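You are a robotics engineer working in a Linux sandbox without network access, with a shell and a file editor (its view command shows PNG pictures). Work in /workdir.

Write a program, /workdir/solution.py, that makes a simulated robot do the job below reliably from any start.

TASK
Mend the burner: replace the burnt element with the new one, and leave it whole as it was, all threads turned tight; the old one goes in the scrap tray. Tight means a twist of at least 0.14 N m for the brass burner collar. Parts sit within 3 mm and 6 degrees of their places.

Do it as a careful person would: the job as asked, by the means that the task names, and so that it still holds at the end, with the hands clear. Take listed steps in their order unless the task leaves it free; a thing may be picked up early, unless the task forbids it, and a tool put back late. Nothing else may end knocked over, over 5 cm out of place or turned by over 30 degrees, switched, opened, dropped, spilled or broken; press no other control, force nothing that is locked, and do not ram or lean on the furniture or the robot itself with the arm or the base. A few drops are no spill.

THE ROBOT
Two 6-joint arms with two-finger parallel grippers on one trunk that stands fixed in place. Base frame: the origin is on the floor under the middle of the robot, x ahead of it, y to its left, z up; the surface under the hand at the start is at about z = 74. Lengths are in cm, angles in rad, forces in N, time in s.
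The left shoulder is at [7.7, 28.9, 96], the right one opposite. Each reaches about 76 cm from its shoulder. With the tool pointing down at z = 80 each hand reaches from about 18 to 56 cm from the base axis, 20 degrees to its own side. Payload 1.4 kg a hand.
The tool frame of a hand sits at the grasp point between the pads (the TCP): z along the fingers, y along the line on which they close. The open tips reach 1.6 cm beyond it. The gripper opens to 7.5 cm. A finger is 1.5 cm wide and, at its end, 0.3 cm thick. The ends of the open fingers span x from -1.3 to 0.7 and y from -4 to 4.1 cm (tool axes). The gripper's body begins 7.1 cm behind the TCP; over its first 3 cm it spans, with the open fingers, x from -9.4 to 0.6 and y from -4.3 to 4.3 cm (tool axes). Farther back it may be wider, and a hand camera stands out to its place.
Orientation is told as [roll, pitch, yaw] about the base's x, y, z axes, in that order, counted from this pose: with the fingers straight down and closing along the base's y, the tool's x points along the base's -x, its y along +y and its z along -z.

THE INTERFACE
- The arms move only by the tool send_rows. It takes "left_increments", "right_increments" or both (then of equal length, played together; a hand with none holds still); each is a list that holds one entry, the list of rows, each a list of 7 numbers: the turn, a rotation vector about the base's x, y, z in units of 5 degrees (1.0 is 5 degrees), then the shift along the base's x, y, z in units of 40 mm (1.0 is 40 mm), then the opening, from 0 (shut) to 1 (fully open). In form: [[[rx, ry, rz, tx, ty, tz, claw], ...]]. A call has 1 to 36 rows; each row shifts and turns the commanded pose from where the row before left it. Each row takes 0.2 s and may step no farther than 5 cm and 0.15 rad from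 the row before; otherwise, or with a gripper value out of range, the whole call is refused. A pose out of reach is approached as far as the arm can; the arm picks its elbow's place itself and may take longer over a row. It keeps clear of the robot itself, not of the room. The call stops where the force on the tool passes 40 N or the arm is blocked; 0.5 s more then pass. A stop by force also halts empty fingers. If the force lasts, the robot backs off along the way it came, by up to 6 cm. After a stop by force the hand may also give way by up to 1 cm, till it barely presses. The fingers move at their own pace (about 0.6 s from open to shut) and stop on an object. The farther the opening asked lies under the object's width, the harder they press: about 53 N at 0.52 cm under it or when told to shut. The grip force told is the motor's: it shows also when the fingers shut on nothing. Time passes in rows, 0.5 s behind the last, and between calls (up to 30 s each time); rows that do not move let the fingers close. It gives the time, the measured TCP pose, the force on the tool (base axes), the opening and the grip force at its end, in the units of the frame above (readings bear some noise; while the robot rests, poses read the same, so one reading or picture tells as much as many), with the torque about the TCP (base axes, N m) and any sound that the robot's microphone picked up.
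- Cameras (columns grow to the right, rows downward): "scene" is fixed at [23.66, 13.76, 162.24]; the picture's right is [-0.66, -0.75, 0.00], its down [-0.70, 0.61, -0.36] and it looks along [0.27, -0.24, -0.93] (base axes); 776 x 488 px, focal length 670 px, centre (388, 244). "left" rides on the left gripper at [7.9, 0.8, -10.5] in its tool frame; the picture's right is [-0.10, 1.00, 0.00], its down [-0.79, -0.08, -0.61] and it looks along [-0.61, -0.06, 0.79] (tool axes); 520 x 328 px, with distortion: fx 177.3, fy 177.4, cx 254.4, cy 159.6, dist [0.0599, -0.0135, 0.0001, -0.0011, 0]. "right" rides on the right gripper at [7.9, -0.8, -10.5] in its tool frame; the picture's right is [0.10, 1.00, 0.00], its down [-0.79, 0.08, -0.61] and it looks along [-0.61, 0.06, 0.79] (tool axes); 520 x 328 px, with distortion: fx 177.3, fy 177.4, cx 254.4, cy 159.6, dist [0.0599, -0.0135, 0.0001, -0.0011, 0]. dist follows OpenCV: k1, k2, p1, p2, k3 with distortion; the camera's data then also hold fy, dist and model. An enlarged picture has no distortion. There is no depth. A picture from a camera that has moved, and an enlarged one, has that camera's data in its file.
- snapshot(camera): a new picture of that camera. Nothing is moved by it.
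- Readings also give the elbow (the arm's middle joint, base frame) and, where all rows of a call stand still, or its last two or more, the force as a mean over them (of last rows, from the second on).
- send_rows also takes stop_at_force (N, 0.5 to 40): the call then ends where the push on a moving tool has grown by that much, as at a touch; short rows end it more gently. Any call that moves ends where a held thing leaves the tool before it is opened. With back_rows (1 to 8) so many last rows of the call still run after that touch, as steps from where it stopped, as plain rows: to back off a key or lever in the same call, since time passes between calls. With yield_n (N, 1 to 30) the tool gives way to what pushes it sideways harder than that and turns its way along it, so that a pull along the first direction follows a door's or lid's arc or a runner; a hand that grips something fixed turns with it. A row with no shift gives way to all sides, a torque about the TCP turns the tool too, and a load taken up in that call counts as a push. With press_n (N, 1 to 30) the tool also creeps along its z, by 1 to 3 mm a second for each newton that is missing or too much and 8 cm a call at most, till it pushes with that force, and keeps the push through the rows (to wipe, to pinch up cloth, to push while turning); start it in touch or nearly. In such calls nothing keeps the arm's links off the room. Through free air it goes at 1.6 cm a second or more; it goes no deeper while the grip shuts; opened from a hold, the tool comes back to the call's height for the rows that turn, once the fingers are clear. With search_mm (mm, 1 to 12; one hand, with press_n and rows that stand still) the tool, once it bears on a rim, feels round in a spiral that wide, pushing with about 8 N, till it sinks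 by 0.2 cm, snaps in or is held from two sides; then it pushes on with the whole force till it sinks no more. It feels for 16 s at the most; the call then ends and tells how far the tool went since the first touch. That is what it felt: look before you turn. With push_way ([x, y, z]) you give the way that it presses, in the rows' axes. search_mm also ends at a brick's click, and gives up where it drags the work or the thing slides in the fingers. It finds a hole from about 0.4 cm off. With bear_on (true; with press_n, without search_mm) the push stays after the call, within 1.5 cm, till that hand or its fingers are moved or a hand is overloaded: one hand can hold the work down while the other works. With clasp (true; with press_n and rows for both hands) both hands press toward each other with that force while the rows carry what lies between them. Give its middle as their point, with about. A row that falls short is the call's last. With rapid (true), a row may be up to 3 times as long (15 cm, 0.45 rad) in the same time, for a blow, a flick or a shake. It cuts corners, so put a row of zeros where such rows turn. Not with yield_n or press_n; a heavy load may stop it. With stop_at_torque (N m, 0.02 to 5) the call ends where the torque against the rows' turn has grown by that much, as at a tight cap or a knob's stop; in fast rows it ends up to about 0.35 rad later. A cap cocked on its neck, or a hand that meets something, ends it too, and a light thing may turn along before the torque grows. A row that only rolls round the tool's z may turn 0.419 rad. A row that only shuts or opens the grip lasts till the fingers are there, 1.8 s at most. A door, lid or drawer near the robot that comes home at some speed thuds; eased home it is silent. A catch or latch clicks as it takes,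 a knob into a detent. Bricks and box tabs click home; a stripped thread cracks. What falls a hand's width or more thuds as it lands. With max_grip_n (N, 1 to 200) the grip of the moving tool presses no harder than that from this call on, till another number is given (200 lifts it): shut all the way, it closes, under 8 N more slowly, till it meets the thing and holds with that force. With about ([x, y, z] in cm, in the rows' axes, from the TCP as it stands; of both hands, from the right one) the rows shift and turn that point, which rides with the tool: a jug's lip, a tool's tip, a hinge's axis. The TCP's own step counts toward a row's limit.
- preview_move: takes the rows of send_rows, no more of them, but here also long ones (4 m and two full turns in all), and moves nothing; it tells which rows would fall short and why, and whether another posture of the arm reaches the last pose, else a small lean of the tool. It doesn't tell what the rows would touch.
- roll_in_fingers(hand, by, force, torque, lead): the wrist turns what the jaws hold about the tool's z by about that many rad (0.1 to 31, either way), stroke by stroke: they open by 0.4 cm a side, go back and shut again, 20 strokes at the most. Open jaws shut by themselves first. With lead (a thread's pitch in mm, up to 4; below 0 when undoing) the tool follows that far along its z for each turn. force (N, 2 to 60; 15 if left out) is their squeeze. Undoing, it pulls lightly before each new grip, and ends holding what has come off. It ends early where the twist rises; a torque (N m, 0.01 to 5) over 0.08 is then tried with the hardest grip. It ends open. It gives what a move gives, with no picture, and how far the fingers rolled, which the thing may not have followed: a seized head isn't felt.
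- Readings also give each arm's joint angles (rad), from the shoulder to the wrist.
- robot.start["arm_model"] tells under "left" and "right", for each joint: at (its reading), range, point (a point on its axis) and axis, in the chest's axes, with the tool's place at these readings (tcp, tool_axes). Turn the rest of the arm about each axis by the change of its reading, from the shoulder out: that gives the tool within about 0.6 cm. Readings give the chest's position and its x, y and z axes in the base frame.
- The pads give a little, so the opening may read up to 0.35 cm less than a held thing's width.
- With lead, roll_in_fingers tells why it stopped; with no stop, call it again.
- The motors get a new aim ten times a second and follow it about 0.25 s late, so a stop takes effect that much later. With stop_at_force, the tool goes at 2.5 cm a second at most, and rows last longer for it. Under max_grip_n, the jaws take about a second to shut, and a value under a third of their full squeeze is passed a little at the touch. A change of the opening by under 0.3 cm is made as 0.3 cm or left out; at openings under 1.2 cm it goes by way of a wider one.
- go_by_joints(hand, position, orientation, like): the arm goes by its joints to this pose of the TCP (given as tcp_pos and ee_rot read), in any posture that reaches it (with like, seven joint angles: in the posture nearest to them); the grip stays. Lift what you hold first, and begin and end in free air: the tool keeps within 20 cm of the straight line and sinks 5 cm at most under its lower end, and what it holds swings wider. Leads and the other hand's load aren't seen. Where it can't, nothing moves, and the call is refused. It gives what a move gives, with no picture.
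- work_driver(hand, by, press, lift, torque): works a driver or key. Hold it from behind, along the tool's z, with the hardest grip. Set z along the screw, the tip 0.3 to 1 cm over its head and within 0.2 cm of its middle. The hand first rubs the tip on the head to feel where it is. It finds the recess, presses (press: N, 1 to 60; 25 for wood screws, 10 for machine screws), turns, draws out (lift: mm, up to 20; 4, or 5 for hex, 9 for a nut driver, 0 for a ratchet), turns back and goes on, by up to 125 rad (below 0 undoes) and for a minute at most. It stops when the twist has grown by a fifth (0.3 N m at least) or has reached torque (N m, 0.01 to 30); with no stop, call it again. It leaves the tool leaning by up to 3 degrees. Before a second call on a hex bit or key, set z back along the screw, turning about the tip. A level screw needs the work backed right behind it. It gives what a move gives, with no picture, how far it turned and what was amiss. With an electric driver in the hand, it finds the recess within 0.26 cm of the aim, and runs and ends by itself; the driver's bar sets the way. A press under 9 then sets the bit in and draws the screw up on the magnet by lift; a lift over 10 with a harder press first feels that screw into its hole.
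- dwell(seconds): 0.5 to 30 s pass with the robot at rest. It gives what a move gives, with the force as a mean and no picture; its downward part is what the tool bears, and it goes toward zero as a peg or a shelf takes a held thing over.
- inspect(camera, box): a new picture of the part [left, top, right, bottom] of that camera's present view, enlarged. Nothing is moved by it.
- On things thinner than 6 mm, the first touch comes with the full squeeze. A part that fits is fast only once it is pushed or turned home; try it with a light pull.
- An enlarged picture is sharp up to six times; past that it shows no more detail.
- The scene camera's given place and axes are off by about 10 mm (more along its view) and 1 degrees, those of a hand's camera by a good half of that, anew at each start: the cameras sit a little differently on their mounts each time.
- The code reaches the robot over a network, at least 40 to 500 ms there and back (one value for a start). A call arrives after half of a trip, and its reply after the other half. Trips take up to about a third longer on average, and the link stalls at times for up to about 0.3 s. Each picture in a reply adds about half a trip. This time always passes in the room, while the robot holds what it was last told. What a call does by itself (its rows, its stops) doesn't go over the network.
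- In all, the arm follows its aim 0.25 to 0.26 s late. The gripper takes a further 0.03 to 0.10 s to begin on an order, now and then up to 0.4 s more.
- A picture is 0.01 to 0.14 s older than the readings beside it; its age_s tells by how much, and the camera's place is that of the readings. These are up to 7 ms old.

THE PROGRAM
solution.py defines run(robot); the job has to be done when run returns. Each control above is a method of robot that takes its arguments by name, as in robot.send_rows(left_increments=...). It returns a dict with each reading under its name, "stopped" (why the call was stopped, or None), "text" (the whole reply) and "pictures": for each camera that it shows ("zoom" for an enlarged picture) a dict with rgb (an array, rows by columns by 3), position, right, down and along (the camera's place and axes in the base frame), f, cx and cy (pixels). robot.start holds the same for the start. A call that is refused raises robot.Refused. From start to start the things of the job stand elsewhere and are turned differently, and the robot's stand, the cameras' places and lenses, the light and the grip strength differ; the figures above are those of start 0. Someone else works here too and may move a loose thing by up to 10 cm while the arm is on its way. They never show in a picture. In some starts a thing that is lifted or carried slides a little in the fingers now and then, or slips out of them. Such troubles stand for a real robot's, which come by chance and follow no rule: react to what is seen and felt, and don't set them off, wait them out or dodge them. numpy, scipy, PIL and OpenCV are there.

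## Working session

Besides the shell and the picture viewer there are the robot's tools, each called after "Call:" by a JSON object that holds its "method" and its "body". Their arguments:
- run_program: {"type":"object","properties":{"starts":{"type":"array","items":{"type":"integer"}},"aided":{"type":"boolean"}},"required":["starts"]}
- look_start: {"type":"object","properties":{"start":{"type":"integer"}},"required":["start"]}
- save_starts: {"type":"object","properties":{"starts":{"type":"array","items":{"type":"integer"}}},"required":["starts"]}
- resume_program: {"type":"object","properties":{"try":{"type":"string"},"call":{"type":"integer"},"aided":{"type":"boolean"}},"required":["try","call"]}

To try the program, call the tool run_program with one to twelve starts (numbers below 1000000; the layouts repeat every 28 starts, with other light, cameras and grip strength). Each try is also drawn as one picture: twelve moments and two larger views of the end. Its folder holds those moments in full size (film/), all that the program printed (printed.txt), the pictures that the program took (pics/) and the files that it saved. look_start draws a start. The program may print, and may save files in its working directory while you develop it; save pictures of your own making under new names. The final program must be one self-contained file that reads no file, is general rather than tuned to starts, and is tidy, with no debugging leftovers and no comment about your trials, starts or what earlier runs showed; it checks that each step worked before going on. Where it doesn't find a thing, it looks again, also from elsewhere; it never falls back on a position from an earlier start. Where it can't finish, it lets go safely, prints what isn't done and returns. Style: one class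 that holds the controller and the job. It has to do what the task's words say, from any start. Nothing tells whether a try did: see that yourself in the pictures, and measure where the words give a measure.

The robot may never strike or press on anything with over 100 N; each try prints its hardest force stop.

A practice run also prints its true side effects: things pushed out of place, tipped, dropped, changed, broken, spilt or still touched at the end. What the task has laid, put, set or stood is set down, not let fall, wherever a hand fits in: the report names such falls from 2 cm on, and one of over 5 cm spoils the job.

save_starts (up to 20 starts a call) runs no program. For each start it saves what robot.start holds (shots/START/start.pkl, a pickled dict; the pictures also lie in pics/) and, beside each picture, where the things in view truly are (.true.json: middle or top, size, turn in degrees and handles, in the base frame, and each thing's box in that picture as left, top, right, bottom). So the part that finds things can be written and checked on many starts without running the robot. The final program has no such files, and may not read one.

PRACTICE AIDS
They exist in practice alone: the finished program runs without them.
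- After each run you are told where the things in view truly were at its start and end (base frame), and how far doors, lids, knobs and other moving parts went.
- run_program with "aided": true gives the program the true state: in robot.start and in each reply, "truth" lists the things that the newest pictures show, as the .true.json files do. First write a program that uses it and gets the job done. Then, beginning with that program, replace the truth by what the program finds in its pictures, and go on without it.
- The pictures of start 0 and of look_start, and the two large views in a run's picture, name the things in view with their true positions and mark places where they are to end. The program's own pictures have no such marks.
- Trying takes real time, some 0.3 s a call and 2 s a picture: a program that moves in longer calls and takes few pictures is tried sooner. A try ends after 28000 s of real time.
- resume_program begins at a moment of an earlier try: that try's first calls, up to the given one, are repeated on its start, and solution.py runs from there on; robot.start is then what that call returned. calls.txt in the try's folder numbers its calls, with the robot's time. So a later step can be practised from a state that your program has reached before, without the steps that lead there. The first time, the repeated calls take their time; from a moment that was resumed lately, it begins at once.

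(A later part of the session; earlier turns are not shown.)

```bash
cd /workdir/src && cat c_ctl.py
```

```text
class Mender:
    """The controller and the job. Its methods act on self.hand, the hand that is at work."""

    def __init__(self, robot):
        self.robot = robot
        self.now = robot.start
        self.arms = robot.start["arm_model"]
        self.lenses = robot.start["pictures"]
        self.chest = pose(square_up(robot.start["chest axes"]), robot.start["chest position"])
        self.hand = "right"
        self.claw = {hand: 1.0 for hand in SIDE}
        self.aim = {hand: self.reading(hand) for hand in SIDE}  # the poses that the motors are told
        self.sag = {hand: np.zeros(6) for hand in SIDE}  # how far these have to lie beyond the poses wanted
        self.errors = np.zeros(2 * len(ARM_SD))
        self.cov = np.diag(np.r_[ARM_SD, ARM_SD, np.ones(6)] ** 2)
        self.calibrated = set()
        self.place = {}  # poses of the things on the table
        self.stack = {name: up(PARTS[name].seat) for name in ("old", "guard", "collar", "dome")}  # in the burner
        self.whole = True  # no part of the burner has been moved yet
        self.load = None  # the part in the hand
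        self.held = None  # its pose in the frame of the hand's camera
        self.lost = ["burner", "tray", "new"]  # what has to be looked for
        self.regrip = set()  # parts that have to be set down and taken anew before they go in
        self.foiled = []  # tool poses at which a grip has failed
        self.pins_seen = False  # whether it is known how the new element's pins lie in the fingers
        self.done = 0  # steps of the job
        self.sockets = 0.0  # the direction of the burner's two sockets
        self.room = np.zeros(GRID.shape[:2])  # the radius of bare table round each cell

    # ------------------------------------------------------------------------------------------ the arm

    def call(self, control, **arguments):
        reply = getattr(self.robot, control)(**arguments)
        if "clock" in reply:
            before = self.reading()
            self.now = reply
            self.forget(difference(self.reading(), before))
        return reply

    def read(self, name, hand=None):
        return np.array(self.now[f"{hand or self.hand}_{name}"], float)

    def reading(self, hand=None):
        """The tool's pose as the motors tell it."""
        turn = Rotation.from_euler("xyz", self.read("ee_rot", hand)).as_matrix()
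        return pose(turn @ attitude(0, 0), self.read("tcp_pos", hand))

    def shoulder(self, hand=None):
        return apply(self.chest, self.arms[hand or self.hand]["point"][0])

    def bearing(self, point, hand=None):
        way = point[..., :2] - self.shoulder(hand)[:2]
        return np.arctan2(way[..., 1], way[..., 0])

    def chain(self, hand, joints):
        """The joints' axes and pivots, and the tool's pose, for each row of joint angles."""
        arm, frames, axes, pivots = self.arms[hand], np.tile(self.chest, (len(joints), 1, 1)), [], []
        for axis, pivot, angles in zip(arm["axis"], arm["point"], (joints - arm["at"]).T[..., None, None]):
            axes.append(frames[:, :3, :3] @ axis)
            pivots.append(frames[:, :3] @ (*pivot, 1))
            x, y, z = axis
            twist = np.array([(0, -z, y, 0), (z, 0, -x, 0), (-y, x, 0, 0), (0, 0, 0, 0)])
            twist[:, 3] = -twist[:, :3] @ pivot
            frames = frames @ (np.eye(4) + np.sin(angles) * twist + (1 - np.cos(angles)) * (twist @ twist))
        return np.stack(axes, 1), np.stack(pivots, 1), frames @ pose(square_up(arm["tool_axes"]), arm["tcp"])

    def limits(self, hand):
        """The least and the greatest angle to use of each joint, as it truly stands."""
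        low, high = np.array(self.arms[hand]["range"]).T + self.errors[SLOT[hand]][:7] * (MARGIN > 0)
        return low + MARGIN, high - MARGIN

    def solve(self, hand, targets):
        """The postures that come nearest to tool poses: their joint angles, tool poses and the slopes between these."""
        weight = np.array([20, 20, 20, 1, 1, 1])
        joints, step = np.tile([0, 0.5, 0, 1.7, 0.5, 1.57, 0], (len(targets), 1)), 0
        joints[:, 0] = self.bearing(targets[:, :3, 3], hand)
        for _ in range(20):
            joints = np.clip(joints + step, *self.limits(hand))
            axes, pivots, tools = self.chain(hand, joints)
            slopes = np.dstack([axes, np.cross(axes, tools[:, None, :3, 3] - pivots)]) * (MARGIN > 0)[:, None]
            miss, slope = difference(targets, tools) * weight, slopes * weight
            if abs(miss).max() < 0.02:
                break
            step = np.linalg.solve(slope @ slope.swapaxes(1, 2) + 0.5 * np.eye(7), slope @ miss[..., None])[..., 0]
            step /= np.maximum(1, 2 * abs(step).max(1, keepdims=True))
        return joints, tools, slopes

    def true_tool(self, joints, reading):
        """Where the tool truly is at a reading, and its twist for each of the arm's errors."""
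        errors = self.errors[SLOT[self.hand]]
        (axes,), (pivots,), _ = self.chain(self.hand, joints[None])
        links = [((pivots[1] + pivots[3]) / 2, 1.2, 1), ((pivots[3] + pivots[4]) / 2, 1.0, 3),
                 ((pivots[4] + pivots[5]) / 2, 0.45, 4), (pivots[6], 0.4, 5),
                 ((2 * pivots[6] + reading[:3, 3]) / 3, 0.8, 6)]
        load = sum((np.arange(7) <= last) * (np.cross(middle - pivots, [0, 0, -0.098 * mass]) * axes).sum(1)
                   for middle, mass, last in links)
        factors = np.array([np.ones(7), load, joints - self.arms[self.hand]["at"], np.ones(7)])
        bent = np.eye(4)
        for axis, pivot, angle in zip(axes, pivots, (factors * errors[JOINTS].reshape(4, 7)).sum(0)):
            bent = bent @ about(pivot, axis * angle)
        stand = pose(place=errors[STAND][3:]) @ about(pivots[0], errors[STAND][:3])
        tool = nudged(stand @ bent @ reading, errors[DRIFT])
        return tool, np.c_[np.tile(np.r_[axes.T, np.cross(pivots, axes).T], 4) * factors.ravel(),
                           twists(np.eye(3), pivots[0]), twists(np.eye(3), tool[:3, 3])]

    def tool(self):
        return self.true_tool(self.read("joint angles"), self.reading())[0]

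    def mount(self):
        """The camera's pose in the tool's frame."""
        s = SIDE[self.hand]
        axes = square_up([(-0.1 * s, 1, 0), (-0.79, -0.08 * s, -0.61), (-0.61, -0.06 * s, 0.79)])
        return nudged(pose(axes, (7.9, 0.8 * s, -10.5)), self.errors[SLOT[self.hand]][MOUNT])

    def camera(self):
        return self.tool() @ self.mount()

    def as_read(self, targets):
        """The readings at which the tool truly is at these poses."""
        goals = np.array(targets)
        for _ in range(2):
            true = [self.true_tool(joints, goal)[0] for joints, goal in zip(self.solve(self.hand, goals)[0], goals)]
            goals = goals @ inv(true) @ targets
        return goals

    def send(self, aims=(), **options):
        """Lead the motors through aims, and come to rest. False if a stop at a torque was asked for and came."""
        hand, steps = self.hand, []
        for last, aim in zip([self.aim[hand], *aims], aims):
            way = difference(aim, last)
            count = int(max(norm(way[3:]) / 4.9, norm(way[:3]) / 0.149)) + 1
            steps += [way / count] * count
        steps.append(np.zeros(6))
        for batch in np.array_split(steps, (len(steps) + 35) // 36):
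            rows = np.c_[np.degrees(batch[:, :3]) / 5, batch[:, 3:] / 4, [self.claw[hand]] * len(batch)]
            reply = self.call("send_rows", **{f"{hand}_increments": [rows.tolist()]}, **options)
            hitch = reply["stopped"] or "out of reach" * ("out of reach" in reply["text"])
            self.aim[hand] = nudged(self.reading(), self.sag[hand]) if hitch else reduce(nudged, batch, self.aim[hand])
            self.check_hold()
            if reply["stopped"] and "stop_at_torque" in options:
                return False
            if hitch:
                raise Mishap(f"the hand was stopped ({hitch})")
        return True

    def push(self, *targets, pace=0.6, shake=0.0, **options):
        """Lead the tool through true poses, whatever it meets, by pace cm a row.

        The aim runs ahead by as much as friction holds each joint back. A shake that dies away
        at the end leaves the joints in the middle of the range in which friction holds them.
        """
        goals, last, aims = self.as_read(targets), self.reading(), []
        for goal, slope in zip(goals, self.solve(self.hand, goals)[2]):
            way = difference(goal, last)
            lead = FRICTION * np.clip(way @ np.linalg.pinv(slope) / 0.003, -1, 1) @ slope
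            count = int(max(norm(way[3:]) / pace, norm(way[:3]) / 0.135)) + 1
            aims += [nudged(nudged(last, way * (row + 1) / count), lead) for row in range(count)]
            last = goal
        if shake:
            aims += [nudged(last, shake * (1 - row / 7) * np.r_[0, 0, 0, np.cos(2.2 * row + np.r_[2.2, 2.2, 0.6])])
                     for row in range(8)]
        return self.send([nudged(aim, self.sag[self.hand]) for aim in aims], **options)

    def move(self, *targets, pace=2.5, exact=False):
        """Take the tool through true poses in free air, and learn from where it ends how far the arm sags."""
        way = norm(difference(targets[-1], self.tool())[3:])
        self.push(*targets, pace=pace, shake=0.7 * exact)
        miss = difference(targets[-1], self.tool())
        if norm(miss[3:]) > 3:
            self.sag[self.hand] *= 0.5
            raise Mishap("the hand is held back")
        self.sag[self.hand] += miss * (0.9 if exact else min(0.2 + way / 50, 0.5))

    def rise(self, height):
        self.move(*self.within_reach(up(height) @ self.tool()[None]), pace=0.8)

    def within_reach(self, tools):
        return self.solve(self.hand, tools)[1]

    def fingers(self, width, force=200):
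        self.claw[self.hand] = float(np.clip(width / 7.5, 0, 1))
        self.send([self.aim[self.hand]], max_grip_n=force)

    def travel(self, target, exact=False):
        """Go up, across over what stands in the way and past the trunk, and down to a pose."""
        start = self.tool()
        near, far = (pose(rot([0, 0, -self.bearing(end[:3, 3])]) @ end[:3, :3], end[:3, 3]) for end in (start, target))
        path = [nudged(near, s * difference(far, near)) for s in np.linspace(0, 1, 3 + int(apart(start, target) / 4))]
        path = np.array([nudged(frame, (0, 0, self.bearing(frame[:3, 3]), 0, 0, 0)) for frame in path])
        path[1:-1, 0, 3] += np.maximum(1.5 - off_trunk(path[1:-1]), 0)
        obstacles, spare = self.obstacles(), min(1.5 + apart(start, target) / 5, 3.5)
        hang = 2
        if self.load:
            on_tool = inv(start) @ self.where(self.load)
            hang = max(frame[2, 3] - extent(self.load, frame @ on_tool)[0] for frame in path)
        below = (norm(obstacles[:, :2] - path[:, None, :2, 3], axis=2) < obstacles[:, 2] + 4 + spare).any(0)
        path[:, 2, 3] = np.maximum(path[:, 2, 3], max([TABLE_Z + 2.3, *obstacles[below, 3]]) + hang + spare)
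        while clearance(path, obstacles).min() < spare - 0.5:
            path[:, 2, 3] = np.maximum(path[:, 2, 3], path[:, 2, 3].min() + 1)
        path = self.within_reach(path)
        self.move(path[0], *path, pace=2 if self.load else 3)
        if exact or not alike(path[-1], target, 0.03, 1):
            self.move(*self.within_reach(target[None]), pace=1.5, exact=exact)

    def view(self, point, heading=0.0, lean=0.2, back=8, height=26):
        """Go where the hand's camera looks down on a point. False if the arm has no such pose."""
        frame = pose(rot([0, 0, self.bearing(point)]), (*point[:2], TABLE_Z))
        options = np.array([frame @ pose(attitude(heading * share, lean), (shift - back, 0, height))
                            for share in (1, 0.5) for shift in (0, 4, -4, 8, -8, -14, -20)])
        options = options[self.strain(self.hand, options) < 1]
        if len(options):
            self.travel(options[0])
        return len(options) > 0

    def withdraw(self):
        rest = pose(attitude(0, 0.3), (32, 34 * SIDE[self.hand], TABLE_Z + 30))
        if not alike(rest, self.tool(), 0.3, 5):
            self.travel(rest)

    def use(self, hand):
        """Put a hand to work, with the other one out of its way."""
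        if not self.load:
            self.hand, = set(SIDE) - {hand}
            self.withdraw()
            self.hand = hand
        if hand not in self.calibrated and "burner" not in self.lost:
            self.calibrate()

    # ------------------------------------------------------------------------------------------ calibration

    def forget(self, step):
        """What was learnt of play and drift holds only near the pose where it was seen."""
        way = norm(step[3:]) + 15 * norm(step[:3])
        keep, slot = np.ones(len(self.cov)), SLOT[self.hand]
        keep[slot][PLAY], keep[slot][DRIFT] = np.exp(-way / 0.3), np.exp(-way / 12)
        self.errors[slot] *= keep[slot]
        self.cov *= np.outer(keep, keep)
        self.cov[slot, slot] += np.diag((1 - keep[slot] ** 2) * ARM_SD ** 2)

    def expected(self, what):
        """The pose of the burner or the fingers in the camera's frame, and its slope to the filter's state."""
        tool, arm = self.true_tool(self.read("joint angles"), self.reading())
        camera = tool @ self.mount()
        thing = self.place[what] if what == "burner" else tool
        slope = np.zeros((6, len(self.cov)))
        slope[:, SLOT[self.hand]] = -np.c_[arm * (what == "burner"), twists(tool[:3, :3], camera[:3, 3])]
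        slope[3:] += np.cross(slope[:3].T, thing[:3, 3]).T
        slope[:, SLOT["burner"]] = np.eye(6) * (what == "burner")
        return inv(camera) @ thing, np.kron(np.eye(2), camera[:3, :3].T) @ slope

    def sight(self, pic, what, model):
        """Correct the filter by a picture of the burner or of the fingers. False if they are not seen."""
        guess, slope = self.expected(what)
        spread = slope @ self.cov @ slope.T + np.diag([0.001] * 3 + [0.01] * 3) ** 2
        share, seen, info = fit(pic, [guess], model, spread)
        if share < 0.45:
            return False
        for _ in range(2):
            step = self.cov @ slope.T @ np.linalg.solve(spread, difference(seen, self.expected(what)[0]))
            self.errors += step[:len(self.errors)]
            if "burner" in self.place:
                self.place["burner"] = nudged(self.place["burner"], step[SLOT["burner"]])
        self.cov -= self.cov @ slope.T @ np.linalg.solve(info @ spread + np.eye(6), info) @ slope @ self.cov
        self.cov = (self.cov + self.cov.T) / 2
        return True

    def assume_burner(self, frame):
        """Start the filter's burner afresh at a roughly known pose."""
        slot = SLOT["burner"]
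        self.place["burner"] = pose(rot([0, 0, yaw(frame)]), (*frame[:2, 3], TABLE_Z))
        self.cov[slot], self.cov[:, slot] = 0, 0
        self.cov[slot, slot] = np.diag([0.002, 0.002, 0.1, 2, 2, 0.03]) ** 2

    def calibrate(self):
        """Look at the fingers and at the burner from several postures."""
        views = [(7.5, 0, 0.4, 6, 21), (4.5, -1, 0.3, 0, 20), (2, 1, 0.3, 0, 20), (6, 0, 0.7, 6, 20),
                 (3, 0, 0.3, 0, 19)]
        for opening, *posture in views:
            self.claw[self.hand] = opening / 7.5
            if self.view(self.place["burner"][:3, 3], *posture):
                pic = self.shoot(self.tool()[:3, 3], 4.5)
                pic["hidden"][:] = False
                self.sight(pic, "fingers", finger_edges(pic, self.read("opening")))
                if not self.observe("burner") and not self.spot("burner", self.picture()):
                    self.lose("burner")
        self.calibrated.add(self.hand)

    # ------------------------------------------------------------------------------------------ looking

    def where(self, name):
        if name == self.load:
            return self.camera() @ self.held
        return self.place["burner"] @ self.stack[name] if name in self.stack else self.place[name]

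    def things(self):
        return [*self.place, *(self.stack if "burner" in self.place else []), *([self.load] if self.load else [])]

    def solids(self, viewpoint, without):
        """The solids of the things whose places are known, in the frame of a viewpoint."""
        return [body for name in self.things() if name not in without + self.lost
                for body in placed(BODIES[name], inv(viewpoint) @ self.where(name))]

    def surface(self, eye, points, without):
        """The z at which the lines from an eye through points meet the table or a known thing."""
        viewpoint = pose(attitude(0, 0), eye)
        rays = apply(inv(viewpoint), points)
        return np.maximum(eye[2] - cast(self.solids(viewpoint, [without]), rays / rays[:, 2:])[0], TABLE_Z)

    def model(self, pic, name):
        """The edges of a thing, as far as the others leave them in sight. The burner, while whole, is one thing."""
        group = [name] + [part for part in self.stack if name == "burner" and self.whole]
        bodies = BODIES[name] + [body for part in group[1:] for body in placed(BODIES[part], self.stack[part])]
        return solid_edges(pic, bodies, self.solids(pic["pose"], group), 0.2 if name in PARTS else 0.25)

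    def shoot(self, point, half):
        """An enlarged picture from the hand of what lies within half cm of a point."""
        lens = self.lenses[self.hand]
        size = np.array(lens["rgb"].shape[1::-1])
        local = apply(inv(self.camera()), point)
        flat = np.clip(local[:2] / max(local[2], 3), -1.4, 1.4)
        bulge = np.polyval([lens["dist"][1], lens["dist"][0], 1], flat @ flat)
        span = size * np.clip(half / max(local[2], 3) * lens["f"] / size[1], 1 / 12, 0.498)
        middle = np.clip(flat * bulge * lens["f"] + (lens["cx"], lens["cy"]), span, size - span)
        return self.picture([int(value) for value in (*(middle - span), *(middle + span))])

    def picture(self, box=None):
        """The hand camera's view or a part of it, with the camera's true pose and a mask of the hand."""
        box = box or [0, 0, *self.lenses[self.hand]["rgb"].shape[1::-1]]
        pic = dict(self.call("inspect", camera=self.hand, box=box)["pictures"]["zoom"], pose=self.camera(), maps={})
        pic["soft"] = cv2.GaussianBlur(pic["rgb"].astype(np.float32), (0, 0), 0.7)
        finger = np.array([(0.7, 0, 1.6), (0.7, 0.3, 1.6), (-0.8, 0, 1.6), (0.7, 2.7, -6), (0.7, 0, -6),
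                           (-5, 0, -2.4), (-8, 0, -6)]) + (0, self.read("opening") / 2, 0)
        hidden = np.zeros(pic["rgb"].shape[:2], np.uint8)
        for corners in (finger, finger * (1, -1, 1), list(product((0.7, -9), (5, -5), (-5.8, -13)))):
            pixels = to_pixels(pic, apply(inv(self.mount()), corners))
            cv2.fillConvexPoly(hidden, cv2.convexHull(pixels.astype(np.int32)), 1)
        pic["hidden"] = cv2.dilate(hidden, None, iterations=int(pic["f"] * 0.012) + 1) > 0
        return pic

    def measure(self, pic, name, guesses, doubt, axes=np.eye(3)):
        """A thing's pose and the share of its edges seen. The guesses may be off by doubt, in turn and shift."""
        axes = np.kron(np.eye(2), pic["pose"][:3, :3].T @ axes)
        share, seen, _ = fit(pic, inv(pic["pose"]) @ guesses, self.model(pic, name), axes * np.square(doubt) @ axes.T)
        return pic["pose"] @ seen, share

    def record(self, name, frame):
        if name == self.load:
            self.held = inv(self.camera()) @ frame
        elif name in self.stack:
            self.stack[name] = inv(self.place["burner"]) @ frame
        else:
            self.place[name] = frame if name in PARTS else pose(rot([0, 0, yaw(frame)]), (*frame[:2, 3], TABLE_Z))

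    def observe(self, name):
        """Measure anew where a thing is, from where the hand stands. False if it is not about there."""
        if name == "burner":
            return self.observe_burner()
        frame, axes = self.where(name), np.eye(3)
        pic = self.shoot(middle_of(name, frame), LOOKS[name].radius + (1.5 if name == self.load else 2))
        if name == self.load:
            axes, pads = self.tool()[:3, :3], apply(self.tool(), (0, 0, 1))
            swung = [about(pads, axes[:, 1] * angle) @ frame for angle in np.arange(-0.9, 1, 0.15)]
            trials = [([frame], (0.04, 0.05, 0.04, 0.15, 0.15, 0.15)), (swung, (0.1, 0.1, 0.1, 0.6, 0.3, 0.6))]
        elif name in self.stack:
            trials = [([frame], (0.03, 0.03, 0.001, 0.08, 0.08, 0.4))]
        else:
            trials = [([frame], (0.02, 0.02, 0.1, 1, 1, 0.3) if tilt(frame) < 0.1 else (0.08, 0.08, 0.1, 1, 1, 0.7))]
        best, most = None, 0.5
        for guesses, doubt in trials:
            seen, share = self.measure(pic, name, guesses, doubt, axes)
            share -= 0.15 * norm(seen[:3, 2] - frame[:3, 2])
            if share > most:
                best, most = seen, share + 0.05
            if share > 0.72:
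                break
        if best is not None:
            self.record(name, best)
        if name == "guard" and name not in self.lost and (best is not None or name not in self.place):
            self.check_guard(pic)
        return best is not None

    def clay_seen(self, pic, frame):
        """Whether clay shows on the wall, and on the top, of a guard ring with this pose."""
        frame = inv(pic["pose"]) @ frame
        front = np.arctan2(*inv(frame)[1::-1, 3])
        arcs = [(front + np.linspace(-1, 1, 15), 2.34, 0.9), (front + np.linspace(-2, 2, 15), 1.9, 1.7)]
        points = apply(frame, [np.c_[r * np.cos(arc), r * np.sin(arc), 0 * arc + z] for arc, r, z in arcs])
        wall, top = (tone(sample(pic["soft"], to_pixels(pic, points)))[..., 1] > 0.45).mean(1)
        return wall > 0.25, top > 0.6

    def check_guard(self, pic):
        """Notice that the guard ring and the dish have come apart."""
        wall, top = self.clay_seen(pic, self.where("guard"))
        if top or not wall:
            self.split_guard("ring" if wall else "dish")

    def split_guard(self, kept=None):
        """Go on with the guard ring and the dish singly. If the hand held both, it has kept this one."""
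        frame, held = self.where("guard"), self.load == "guard"
        self.stack.pop("guard", None)
        self.place.pop("guard", None)
        self.lost = [name for name in self.lost if name != "guard"]
        for name, at in BODIES["guard"]:
            if held and name == kept:
                self.load = name
            else:
                self.lost.append(name)
            self.record(name, frame @ at)
        raise Mishap("the guard ring and the dish have come apart")

    def observe_burner(self):
        top, slope = self.stack_top(), self.expected("burner")[1][3:5]
        unsure = np.sqrt(np.trace(slope @ self.cov @ slope.T))
        pic = self.shoot(apply(self.place["burner"], (0, 0, top / 2)), 3 + top / 2 + unsure)
        for doubt in (0.03, 1.5):
            self.cov[SLOT["burner"], SLOT["burner"]] += np.diag([0, 0, doubt / 10, doubt, doubt, 0]) ** 2
            if self.sight(pic, "burner", self.model(pic, "burner")):
                if not self.stack:
                    self.find_sockets(pic)
                return True
        return False

    def find_sockets(self, pic):
        """Tell by their darkness along which side of the bare burner its two sockets lie."""
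        frame = inv(self.camera()) @ self.place["burner"]
        points = [apply(frame @ spin(quarter * np.pi / 2), (PIN_OFFSET, 0, 6.15)) for quarter in range(4)]
        pixels = to_pixels(pic, np.reshape(points, (2, 2, 3)))
        light = tone(sample(cv2.erode(pic["soft"], None), pixels))[..., 0].max(0)
        if in_view(pic, pixels).all() and np.ptp(light) > 0.3:
            self.sockets = light.argmin() * np.pi / 2

    def find_pins(self):
        """Turn the new element's pose about its axis till its pins lie where brass shows, if it does so clearly."""
        pic = self.shoot(self.where("new")[:3, 3], 2.5)
        frame = inv(pic["pose"]) @ self.where("new")
        pixels = to_pixels(pic, apply(frame, (0, 0, 0.5)) + np.mgrid[-1.5:1.5:60j, -1.5:1.5:60j, 0:1].T[0])
        warmth = tone(sample(pic["soft"], pixels))[..., 1:].sum(2).ravel()
        brass = np.clip((warmth - np.median(warmth)) / 0.6, 0, 1) - 0.5
        rays = to_rays(pic, pixels.reshape(-1, 2))
        body, angles = cast([("new", frame)], rays)[0], np.radians(np.arange(-90, 90, 1.5))
        pins = [("pin", pose(place=(side * PIN_OFFSET, 0, 0))) for side in (1, -1)]
        shown = np.array([cast(placed(pins, frame @ spin(angle)), rays)[0] < body for angle in angles])
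        scores = shown @ brass
        best = scores.argmax()
        rival = scores[abs(np.sin(angles - angles[best])) > 0.6].max()
        self.pinfo = (shown[best].sum(), scores[best], rival, np.median(scores), np.degrees(angles[best]))
        if scores[best] > 3 and scores[best] - rival > 0.3 * shown[best].sum():
            self.record("new", self.where("new") @ spin(angles[best]))
            self.pins_seen = True

    def lose(self, name):
        self.lost.append(name)
        raise Mishap(f"the {title(name)} is not where it was")

    def locate(self, name):
        """Measure anew where a thing is that has to be there."""
        if name in self.stack:
            self.locate("burner")
        elif not self.observe(name):
            self.lose(name)

    def spot(self, name, wide, keenness=4):
        """Take a close look at whatever resembles a thing in a wide picture. True if the thing is among it."""
        look, last = LOOKS[name], self.place.get(name)
        score = likeness(wide, name, self.room)
        score[np.min([norm(GRID - self.shoulder(hand), axis=2) for hand in SIDE], axis=0) > 73] = 0
        if last is not None:
            score *= 0.3 + np.exp(-(norm(GRID[..., :2] - last[:2, 3], axis=2) / 15) ** 2)
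        cells = list(islice(peaks_of(score, 2 * look.radius, 0.003), keenness))
        closeups, best, most = {}, None, 0.5
        for (poses, doubt), cell in product(resting_poses(name), cells):
            eye, point = wide["pose"][:3, 3], GRID[cell] + (0, 0, look.height)
            if name in PARTS:
                point += (self.surface(eye, [point], name) - TABLE_Z) * (eye - point) / (eye - point)[2]
            if cell not in closeups:
                closeups[cell] = self.shoot(point, 2 * look.radius + 2)
            frame, share = self.measure(closeups[cell], name, pose(place=point - (0, 0, look.height)) @ poses, doubt)
            share -= 0.3 * doubt[0]
            if share > most and self.may_be(name, frame, closeups[cell]):
                best, most = frame, share
            if most > 0.72:
                break
        return best is not None and self.accept(name, best, sure=most > 0.72 and tilt(best) < 0.2)

    def spot_on_burner(self, name):
        """Look whether a part has fallen onto its place in the burner."""
        if not self.observe("burner"):
            return False
        seats = [self.place["burner"] @ up(PARTS[name].seat + lift) for lift in (0, 0.9)]
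        pic = self.shoot(middle_of(name, seats[0]), LOOKS[name].radius + 2.5)
        frame, share = self.measure(pic, name, seats, (0.04, 0.04, 0.001, 0.15, 0.15, 0.3))
        if share > 0.68 and self.may_be(name, frame, pic):
            del self.place[name]
            self.stack[name] = inv(self.place["burner"]) @ frame
        return name in self.stack

    def may_be(self, name, frame, pic):
        """Whether a thing can be where it seems to be: not in the table, and not where another part is."""
        if name == "guard" and self.clay_seen(pic, frame) != (True, False):
            return False
        return name not in PARTS or extent(name, frame)[0] > TABLE_Z - 1.2 and all(
            norm(middle_of(name, frame) - middle_of(other, self.where(other))) > 1.5
            for other in self.place if other in PARTS and other not in self.lost)

    def accept(self, name, frame, sure):
        """Note a thing as found. Unless that is sure, it also has to show from another side."""
        if name == "burner":
            self.assume_burner(frame)
            return self.observe(name)
        before = self.place.pop(name, None)
        self.record(name, frame)
        if sure or self.view(frame[:3, 3], -0.5, 0.4, 3, 16) and self.observe(name):
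            return True
        del self.place[name]
        if before is not None:
            self.place[name] = before
        return False

    def find(self, name):
        """Look for a lost thing: round its last place, then from elsewhere, with either hand, and more keenly."""
        hands = [self.hand] if self.load else sorted(SIDE, key=lambda hand: hand != self.hand)
        last = [self.place[name][:2, 3]] if name in self.place else []
        rounds = [(4, [(39, 16), (37, 38), (52, 30), (39, -4)]), (10, [(50, 10), (32, 26), (46, 46), (32, 0)])]
        if name in PARTS and last and apart(self.place[name], self.place["burner"]) < 8:
            if self.view(self.place["burner"][:3, 3], 0, 0.3, 1, 19) and self.spot_on_burner(name):
                return self.lost.remove(name)
        for (keenness, points), hand in product(rounds, hands):
            self.use(hand)
            for point in [*last, *np.multiply(points, (1, SIDE[hand]))]:
                if self.view(point, height=16 if self.load else 26) and self.spot(name, self.map_table(), keenness):
                    return self.lost.remove(name)
            if name == "guard":
                self.split_guard()
        raise Stuck(f"the {title(name)} is nowhere to be seen")

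    def map_table(self):
        """Take a wide picture, and note the bare table that it shows."""
        wide = self.picture()
        if "burner" not in self.lost:
            self.room = np.maximum(self.room, bare_table(wide, self.place["burner"]))
        return wide
```

```bash
cd /workdir/src && cat d_job.py
```

```text
    # ------------------------------------------------------------------------------------------ planning

    def stack_top(self, without=None):
        return max([6.2] + [extent(name, at)[1] for name, at in self.stack.items() if name != without])

    def obstacles(self, without=None):
        """Upright cylinders round the known things: x, y, radius and top."""
        burner = self.place.get("burner")
        steps = [] if burner is None else [(7.8, 1.7), (5.2, 5), (3, self.stack_top(without))]
        found = [(*burner[:2, 3], radius, TABLE_Z + top) for radius, top in steps]
        found += [(*middle_of(name, frame)[:2], 7.5 if name == "tray" else 3.2, extent(name, frame)[1])
                  for name, frame in self.place.items() if name not in ("burner", without)]
        return np.reshape(found, (-1, 4))

    def strain(self, hand, tools):
        """The cost of tool poses near the joints' ends or the robot's trunk; infinite where the arm cannot go."""
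        gap, cost = off_trunk(tools), np.full(len(tools), np.inf)
        near = (gap > 0) & (norm(tools[:, :3, 3] - self.shoulder(hand), axis=1) < 74)
        if near.any():
            (joints, reached, _), (low, high) = self.solve(hand, tools[near]), self.limits(hand)
            tight = np.maximum(COMFORT - np.minimum(joints - low, high - joints), 0) / (COMFORT + 1e-3)
            cost[near] = np.where(alike(reached, tools[near], 0.005, 0.1), 2 * (tight ** 2).sum(1), np.inf)
        return cost + np.maximum(1 - gap / 1.5, 0) ** 2

    def effort(self, hand, tools, name):
        """The cost of taking or leaving a part at these tool poses, coming from above; infinite where it cannot be."""
        gap = clearance(tools, self.obstacles(without=name))
        spread = np.outer((1, -1), PARTS[name].width / 2 + np.r_[0.3, 1.4]).ravel()
        tips = carried(tools, list(product((0.7, -0.8), spread, [1.6])))
        sunk = self.surface(ZENITH, tips.reshape(-1, 3), name).reshape(tips.shape[:2]) - tips[..., 2]
        able = (gap > -0.3) & (tips[..., 2].min(1) > TABLE_Z + (-0.5 if self.load else 0.15))
        cost = np.where(able, np.maximum(0.8 - gap, 0) ** 2 + 3 * np.clip(sunk.max(1), 0, 1), np.inf)
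        for height in (0, 6):
            able = np.isfinite(cost)
            cost[able] += self.strain(hand, up(height) @ tools[able])
        return cost

    def awkwardness(self, hand, tools, sideways=False):
        """The cost of tool poses: for a turned or rolled wrist, and for coming low over what is not bare table."""
        heading = np.arctan2(-tools[:, 0, 1], tools[:, 1, 1]) - self.bearing(tools[:, :3, 3], hand)
        turn, roll = np.arccos(np.cos(heading)), abs(tools[:, 2, 1])
        points = carried(tools, [(0, 3.7, 1.6), (0, -3.7, 1.6), HULL[0, :3]])
        cells = np.clip((points[..., :2] - GRID[0, 0, :2]) / CELL, 0, np.array(self.room.shape) - 1).astype(int)
        unknown = (self.room[cells[..., 0], cells[..., 1]] < (0.5, 0.5, 3)) & (points[..., 2] < TABLE_Z + np.r_[3, 3, 10])
        cost = 0.3 * (turn - 1.5 * sideways) ** 2 + 4 * roll ** 2 + 0.15 * unknown.sum(1)
        return np.where((turn < 1.6) & (roll < 0.35) & (tools[:, 2, 2] < -0.25), cost, np.inf)

    def reluctance(self, hand, point):
        """The cost of working at a point with this hand."""
        stretch = max(norm(point[:2] - self.shoulder(hand)[:2]) - 48, 0)
        return 0.5 * (hand != self.hand) + 0.7 * (hand not in self.calibrated) + 0.1 * stretch

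    def grips(self, hand, name):
        """The tool's poses on a part by which the hand can take it, or holds it, with their costs."""
        frame = self.where(name)
        if name == self.load:
            return (inv(frame) @ self.tool())[None], np.zeros(1)
        upright, frame = tilt(frame) < 0.2, up(max(TABLE_Z - extent(name, frame)[0], 0)) @ frame
        first = self.bearing(frame[:3, 3], hand) - yaw(frame) if upright else np.arctan2(frame[2, 1], frame[2, 0])
        best = PARTS[name].lean
        choices = [(first + step * np.pi / 12, lean) for step in range(24) for lean in best + 0.125 * np.arange(-30, 30)
                   if (0 <= lean < 1.1 if upright else abs(lean) < np.pi)]
        grips = np.array([grip_on(name, *choice) for choice in choices])
        costs = self.awkwardness(hand, frame @ grips) + 4 * np.minimum((np.array(choices)[:, 1] - best) ** 2, 0.5)
        if hand == self.hand:
            costs -= 1.5 * alike(frame @ grips, self.tool(), 0.06, 0.7)
        for tool in self.foiled:
            costs += 2 * alike(frame @ grips, tool, 0.45, 2)
        able = np.isfinite(costs)
        costs[able] += self.effort(hand, frame @ grips[able], name)
        able = np.isfinite(costs)
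        return grips[able], costs[able] + self.reluctance(hand, frame[:3, 3])

    def spots(self, hand, name, shared):
        """The best places on the bare table for a part, with their costs; if shared, near both hands."""
        room = self.room.copy()
        for x, y, radius, _ in self.obstacles(without=name):
            room = np.minimum(room, norm(GRID[..., :2] - (x, y), axis=2) - min(radius + 1.3, 7))
        reach = {side: norm(GRID[..., :2] - self.shoulder(side)[:2], axis=2) for side in SIDE}
        cost = 0.05 * norm(GRID - self.place["burner"][:3, 3], axis=2) + 0.5 * np.maximum(5.5 - room, 0) ** 2
        for side in SIDE if shared else [hand]:
            cost += 0.15 * np.maximum(abs(reach[side] - 41) - 8, 0)
        cost += 0.1 * np.maximum(GRID[..., 0] - max(self.place["burner"][0, 3], 40), 0)
        if name != "new" and "new" in self.place:
            cost += 0.3 * np.maximum(14 - norm(GRID - self.place["new"][:3, 3], axis=2), 0)
        cost[(room < 3.7) | (GRID[..., 0] < 26) | (GRID[..., 1] * SIDE[hand] < -18)] = np.inf
        return [(cost[cell], pose(place=GRID[cell])) for cell in islice(peaks_of(-cost, 5, -20), 6)]

    def goals(self, hand, name, support, shared):
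        """The poses on a support that a part may be given, with their costs."""
        turns = np.arange(24) * np.pi / 12
        if support == "burner":
            seat = up(PARTS[name].seat + THREAD * (name == "collar"))
            if name == "new":
                return [(0, seat @ spin(self.sockets + turn)) for turn in (0, np.pi)]
            return [(0.8 * (turn > 0 and name != "collar"), seat @ spin(turn)) for turn in turns]
        if support == "tray":
            places = [(0.3 * np.hypot(x, y), pose(place=(x, y, 0.4))) for x, y in product((0, 2, -2), (0, 1.2, -1.2))]
        else:
            places = self.spots(hand, name, shared)
        sockets = yaw(self.place["burner"]) + self.sockets
        return [(cost + (name == "new") * abs(np.sin(turn - sockets)), place @ spin(turn))
                for cost, place in places for turn in turns]

    def plan_with(self, hand, name, grips, support, slant, shared):
        """The cheapest plan to leave a part on a support, slanted about the line on which the fingers close."""
        (grips, grip_costs), goals = grips, self.goals(hand, name, support, shared)
        if not len(grips) or not goals:
            return None
        base = self.place.get(support, up(0))
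        slants = np.array([lying(name, slant * grip[:3, 1]) if slant else up(0) for grip in grips])
        poses = np.array([goal for _, goal in goals])[:, None] @ slants
        tools = (base @ poses @ grips).reshape(-1, 4, 4)
        costs = np.add.outer([cost for cost, _ in goals], grip_costs).ravel()
        costs += self.awkwardness(hand, tools, sideways=support == "table" and abs(slant) > 1)
        order = np.argsort(costs)[:np.isfinite(costs).sum()]
        totals = np.full(len(costs), np.inf)
        for first in range(0, len(order), 300):
            batch = order[first:first + 300]
            if totals.min() > costs[batch[0]] + 0.1:
                totals[batch] = costs[batch] + self.effort(hand, tools[batch], name)
        best = totals.argmin()
        if np.isinf(totals[best]):
            return None
        return Plan(totals[best], hand, grips[best % len(grips)], support, poses.reshape(-1, 4, 4)[best])

    def plan(self, name, support):
        """How to get a part onto a support or, failing that, how to put it on the table for a better grip."""
        grips = {hand: self.grips(hand, name) for hand in ([self.hand] if self.load else SIDE)}
        rights = PARTS[name].rights
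        unfit = name in self.regrip or self.load == "new" and not self.pins_seen
        for slant in (0, rights / 2, rights, np.pi / 2):
            for onto in dict.fromkeys((support, "table")):
                if onto == "burner" and (slant or unfit):
                    continue
                plans = [self.plan_with(hand, name, grips[hand], onto, signed, onto != support)
                         for hand in grips for signed in {slant, -slant}]
                if any(plans):
                    return min(filter(None, plans), key=lambda plan: plan.cost)
        raise Stuck(f"no hand can bring the {title(name)} to the {support}")

    # ------------------------------------------------------------------------------------------ moving parts

    def check_hold(self):
        """Notice a part that has left the fingers."""
        name = self.load
        if name and self.read("opening") < 0.5 * PARTS[name].width:
            self.place[name], self.load = self.where(name), None
            self.lost.append(name)
            raise Mishap(f"the {title(name)} slipped out of the fingers")

    def approach(self, name, grip):
        """Bring the open fingers down round a part, and centre them on it by sight."""
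        above = extent(name, up(0))[1] - PARTS[name].band[0] + 0.8
        self.claw[self.hand] = min((PARTS[name].width + 2) / 7.5, 1.0)
        self.travel(up(above + 2.5) @ self.where(name) @ grip, exact=True)
        self.locate(name)
        if name == "guard" and name in self.stack:
            self.observe(name)
        self.foiled.append(self.where(name) @ grip)
        self.move(up(above) @ self.where(name) @ grip, self.where(name) @ grip, pace=0.8, exact=True)
        for slack in (1, 1, 1.3, 1.7, 2.5):
            self.locate(name)
            miss = (inv(self.where(name) @ grip) @ self.tool())[:3, 3]
            if abs(miss[1]) < slack * (0.07 if name == "new" else 0.1) and norm(miss) < slack * 0.2:
                return
            self.move(self.where(name) @ grip, pace=0.5, exact=True)
        raise Mishap(f"the fingers do not get round the {title(name)}")

    def take(self, name, support):
        """Pick a part up, by a grip that suits where it is to go."""
        self.pins_seen = False
        for again in (False, True, True):
            plan = self.plan(name, support)
            if again and plan.hand == self.hand and alike(self.where(name) @ plan.grip, self.tool(), 0.06, 0.7):
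                break
            if again:
                self.rise(3)
            self.use(plan.hand)
            self.approach(name, plan.grip)
            if name != "new" or tilt(self.where(name)) > 0.2:
                break
            self.foiled.pop()
            self.find_pins()
        tool = self.tool()
        self.fingers(0, PARTS[name].force)
        if abs(self.read("opening") - PARTS[name].width) > 0.5:
            raise Mishap(f"the fingers did not close on the {title(name)}")
        frame, seated = self.where(name), name in self.stack
        (self.stack if seated else self.place).pop(name)
        self.load, self.whole, self.foiled = name, False, []
        self.record(name, frame)
        if name == "collar" and seated:
            self.try_pull(tool, frame)
        self.push(up(2 + seated * PARTS[name].entry) @ tool)
        self.check_load()

    def try_pull(self, tool, frame):
        """Pull too lightly to carry off the burner, and leave the collar on it if a thread still holds it."""
        self.push(up(1) @ tool, shake=0.5)
        if self.where("collar")[2, 3] < frame[2, 3] + 0.3:
            self.load, self.stack["collar"] = None, inv(self.place["burner"]) @ frame
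            self.push(tool)
            raise Mishap("the collar is not free yet")

    def check_load(self):
        """See how the part lies in the fingers now."""
        if not self.observe(self.load):
            self.regrip.add(self.load)
        elif self.load == "new" and not self.pins_seen and apart(self.tool(), self.place["burner"]) > 6:
            self.find_pins()

    def carrying(self, frame):
        """The tool's pose that gives its load this pose."""
        return frame @ inv(self.where(self.load)) @ self.tool()

    def lower(self, goal):
        """Take the load down to a pose, and on till the soft arm lags because the load bears on something."""
        tool = self.carrying(goal)
        height = self.tool()[2, 3] - tool[2, 3]
        for level in (*np.linspace(height, -0.5, int(max(height, 0) / 1.6) + 2)[1:], -0.9, -1.3, -1.7):
            self.push(up(level) @ tool, pace=0.3, shake=0.5)
            if self.tool()[2, 3] > tool[2, 3] + level + 0.35:
                break

    def wiggle(self, goal):
        """Feel round with the load, pushing it down toward a pose."""
        tool = self.carrying(goal)
        tool[2, 3] = self.tool()[2, 3] - 0.9
        aim, phase = nudged(self.as_read([tool])[0], self.sag[self.hand]), np.linspace(0, 6 * np.pi, 34)
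        circles = np.c_[0 * phase, 0 * phase, 0.15 * np.sin(1.6 * phase), 0.6 * np.cos(phase), 0.6 * np.sin(phase)]
        self.send([nudged(aim, step) for step in circles * np.sin(phase / 6)[:, None] ** 2])

    def seat(self, goal):
        """Centre the load over the burner by sight, and slide it home."""
        name = self.load
        entry = PARTS[name].entry
        for height, tolerance in ((1, 0), (0.5, 0.07), (0.5, 0.08), (0.5, 0.1), (0.5, 0.12)):
            self.move(self.carrying(up(entry + height) @ self.place["burner"] @ goal), pace=0.6, exact=True)
            self.locate("burner")
            self.check_load()
            if apart(self.where(name), self.place["burner"]) < tolerance:
                break
        for wiggles in (False, True):
            if wiggles:
                self.wiggle(self.place["burner"] @ goal)
            self.lower(self.place["burner"] @ goal)
            self.locate("burner")
            self.observe(name)
            if self.is_home(name, inv(self.place["burner"]) @ self.where(name)):
                return
        raise Mishap(f"the {title(name)} did not go home")

    def is_home(self, name, frame):
        """Whether a part with this pose in the burner is on its seat, or the collar on its thread."""
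        highest = PARTS[name].seat + 0.25 + THREAD * (name == "collar")
        return frame[2, 3] < highest and norm(frame[:2, 3]) < 0.45 and tilt(frame) < 0.09

    def set_down(self, goal):
        """Stand the load on the table or in the tray."""
        self.move(self.carrying(up(1.2) @ goal), pace=0.8)
        self.lower(goal)
        if extent(self.load, self.where(self.load))[0] > extent(self.load, goal)[0] + 0.9:
            self.room = np.minimum(self.room, np.maximum(norm(GRID[..., :2] - goal[:2, 3], axis=2) - 3, 0))
            raise Mishap(f"something lies where the {title(self.load)} was to go")

    def release(self, support):
        """Let go of the load, draw the fingers up, and see that it stays."""
        name, frame = self.load, self.where(self.load)
        self.push(up(-0.1) @ self.tool())
        self.load = None
        self.regrip.discard(name)
        (self.stack if support == "burner" else self.place)[name] = None
        self.record(name, frame)
        self.fingers(PARTS[name].width + 2)
        self.rise(extent(name, up(0))[1] - PARTS[name].band[0] + 2.5)
        if support == "burner":
            self.locate("burner")
        if not self.observe(name):
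            self.stack.pop(name, None)
            self.place[name] = frame
            self.lose(name)

    def put(self, support):
        """Carry the load to a support, or to the table if it needs another grip, and leave it there."""
        name = self.load
        for again in (False, True, True, True):
            plan = self.plan(name, support)
            height = 2.5 + PARTS[name].entry * (plan.support == "burner")
            above = self.carrying(up(height) @ self.place.get(plan.support, up(0)) @ plan.goal)
            if again and alike(above, self.tool(), 0.15, 1.8):
                break
            self.travel(above)
            self.check_load()
            if plan.support != "table":
                self.locate(plan.support)
        if plan.support == "burner":
            self.seat(plan.goal)
        else:
            self.set_down(self.place.get(plan.support, up(0)) @ plan.goal)
        self.release(plan.support)

    def is_on(self, name, support):
        if support == "burner":
            return name in self.stack and self.is_home(name, self.stack[name])
        if name not in self.place or name in self.lost:
            return False
        if support == "tray":
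            return (abs(middle_of(name, inv(self.place["tray"]) @ self.place[name])) < (4.5, 3.6, 2.8)).all()
        return apart(self.place[name], self.place["burner"]) > 8

    def bring(self, name, support):
        """Get a part one stage nearer to its support. True once it is there."""
        if not self.is_on(name, support):
            if name == "collar" and name in self.stack:
                self.unscrew()
            if not self.load:
                self.take(name, support)
            self.put(support)
        return self.is_on(name, support)

    # ------------------------------------------------------------------------------------------ the thread

    def collar_grip(self, heading, lean, hand=None):
        """The tool's pose on the collar, at a heading counted from the arm's own."""
        foot = apply(self.place["burner"], (0, 0, self.stack["collar"][2, 3]))
        return pose(place=foot) @ grip_on("collar", self.bearing(foot, hand) + heading, lean)

    def reach_for_collar(self, way):
        """Put the best hand round the collar. Gives its lean, and its headings through a stroke in this way."""
        headings, options = 0.13 * np.arange(-12, 13), []
        for hand, lean in product(SIDE, (0.1, 0.25, 0.4, 0.55, 0.7)):
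            efforts = self.effort(hand, np.array([self.collar_grip(h, lean, hand) for h in headings]), "collar")
            cost = self.reluctance(hand, self.place["burner"][:3, 3]) + 3 * abs(lean - PARTS["collar"].lean)
            options += [(cost - 0.15 * count + 0.02 * abs(2 * first + count - len(headings))
                         + 0.5 * efforts[first:first + count].max(), hand, lean, first, count)
                        for count in range(6, 20) for first in range(len(headings) - count + 1)]
        cost, hand, lean, first, count = min(options)
        if np.isinf(cost):
            raise Stuck("no hand can turn the collar")
        headings = headings[first:first + count][::way]
        self.use(hand)
        self.approach("collar", inv(self.where("collar")) @ self.collar_grip(headings[0], lean))
        self.foiled = []
        return lean, headings

    def screwed(self, tool, angle, press):
        """A tool's pose on the collar, turned along the thread and pushed down by press cm."""
        return up(PITCH * angle / (2 * np.pi) - press) @ about(self.place["burner"][:3, 3], (0, 0, angle)) @ tool

    def stroke(self, turn, press, **options):
        """Grip the collar and turn it, pushing down. False if its twist stopped the hand."""
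        tool = self.tool()
        self.fingers(0, PARTS["collar"].force)
        angles = np.linspace(0, turn, int(abs(turn) / 0.13) + 2)[1:]
        return self.push(*[self.screwed(tool, angle, press) for angle in angles], pace=2.5, **options)

    def swing_back(self, lean, heading):
        """Open the fingers and take them round the collar to a heading. Gives the collar's height over its seat."""
        self.fingers(7.5)
        turn = difference(self.tool(), self.collar_grip(heading, lean))[2]
        self.move(*[self.collar_grip(heading + left, lean)
                    for left in np.linspace(turn, 0, int(abs(turn) / 0.4) + 2)[1:]])
        self.cov[SLOT["burner"], SLOT["burner"]] += np.diag([0, 0, 0.03, 0.1, 0.1, 0]) ** 2
        self.locate("burner")
        if not self.observe("collar"):
            raise Mishap("the collar is not seen on the burner")
        for _ in range(3):
            if not alike(self.collar_grip(heading, lean), self.tool(), 0.035, 0.35):
                self.move(self.collar_grip(heading, lean))
        return self.stack["collar"][2, 3] - PARTS["collar"].seat

    def unscrew(self):
        """Turn the collar up its thread and a third of a turn beyond, at first holding the burner down by it."""
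        lean, headings = self.reach_for_collar(1)
        height, beyond = self.stack["collar"][2, 3] - PARTS["collar"].seat, 0
        for _ in range(int(32 / np.ptp(headings))):
            self.stroke(np.ptp(headings), 0.8 * (height < 0.05))
            beyond += np.ptp(headings) * (height > THREAD - 0.06)
            height = self.swing_back(lean, headings.mean() if beyond > 2.1 else headings[0])
            if beyond > 2.1:
                return self.rise(5)
        raise Mishap("the collar does not come up its thread")

    def tighten(self):
        """Screw the collar down. True once it is on its seat and bears the twist; if it jams, it is undone again."""
        lean, headings = self.reach_for_collar(-1)
        height, firm = self.stack["collar"][2, 3] - PARTS["collar"].seat, 0
        for _ in range(int(40 / np.ptp(headings))):
            free = 2 * np.pi * height / PITCH - 0.9
            if height < 0.2 and (firm or free < 0.5):
                if self.twist_home(np.ptp(headings)):
                    height = self.swing_back(lean, headings.mean())
                    self.rise(5)
                    return height < 0.2
            elif firm > 1:
                self.rise(5)
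                return self.unscrew()
            else:
                ran = self.stroke(-min(free, np.ptp(headings)), 0.5, stop_at_torque=0.1)
                firm = 0 if ran and self.read("moment")[2] < TIGHT else firm + 1
            height = self.swing_back(lean, headings[0])
        raise Mishap("the collar does not go down its thread")

    def twist_home(self, span):
        """Turn the collar step by step, holding the burner down by it. True once the twist is measured as tight."""
        tool, turn, firm = self.tool(), 0, 0
        self.fingers(0, PARTS["collar"].force)
        while turn < span and firm < 4:
            turn += 0.04 if firm else 0.1
            self.push(self.screwed(tool, -turn, 1 + 0.4 * firm), pace=3)
            twist = self.read("moment")[2]
            firm = firm + 1 if twist > TIGHT / 2 else 0
            if twist > TIGHT + 0.1:
                break
        return self.call("dwell", seconds=0.5)[f"{self.hand}_moment"][2] > TIGHT

    # ------------------------------------------------------------------------------------------ the job

    def survey(self):
        """Map the bare table on both sides of the burner."""
        burner = self.place["burner"][:3, 3]
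        for side in (-12, 12):
            if self.view(burner + rot([0, 0, self.bearing(burner)]) @ (-4, side, 0)):
                self.map_table()
        return True

    def back_off(self):
        """Get the hand clear after a mishap."""
        if not self.load:
            self.fingers(min(self.read("opening") + 1.7, 7.5) if self.claw[self.hand] == 0 else self.read("opening"))
        if self.tool()[2, 3] < TABLE_Z + 20:
            self.rise(PARTS[self.load].entry + 2.5 if self.load else 6)

    def achieve(self, step, *arguments):
        """Repeat a step till it tells that it is done, finding lost things and getting over mishaps."""
        mishaps, shaken = 0, False
        for _ in range(10):
            try:
                if shaken:
                    self.back_off()
                shaken = False
                while self.lost:
                    self.find("burner" if "burner" in self.lost else self.lost[0])
                if step(*arguments):
                    return
            except Mishap as mishap:
                print(f"Trying again: {mishap}.")
                mishaps, shaken = mishaps + 1, True
                if self.load and mishaps % 3 == 0:
                    self.regrip.add(self.load)
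        raise Stuck("a step failed again and again")

    def let_go(self):
        """Set down what the hand still holds, and take the hand away."""
        troubles = Mishap, Stuck, self.robot.Refused
        for in_place in (False, False, True, True):
            with suppress(*troubles):
                if self.load and in_place:
                    frame = self.where(self.load)
                    self.lower(up(TABLE_Z - extent(self.load, frame)[0]) @ frame)
                    self.release("table")
                elif self.load:
                    self.put("table")
        for leave in (self.back_off, self.withdraw):
            with suppress(*troubles):
                leave()

    def mend(self):
        steps = [("look the table over", self.survey),
                 ("take off the dome", self.bring, "dome", "table"),
                 ("unscrew the collar", self.bring, "collar", "table"),
                 ("take out the guard ring and the dish", self.bring, "guard", "table"),
                 ("put the burnt element in the scrap tray", self.bring, "old", "tray"),
                 ("plug in the new element", self.bring, "new", "burner"),
                 ("put back the guard ring and the dish", self.bring, "guard", "burner"),
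                 ("put on the collar", self.bring, "collar", "burner"),
                 ("tighten the collar", self.tighten),
                 ("put on the dome", self.bring, "dome", "burner")]
        try:
            for _, *step in steps[self.done:]:
                self.achieve(*step)
                self.done += 1
            print("The burner is mended.")
        except (Stuck, self.robot.Refused) as trouble:
            print(f"Giving up: {trouble}. Not done: {'; '.join(step[0] for step in steps[self.done:])}.")
        finally:
            self.let_go()


def run(robot):
    Mender(robot).mend()
```

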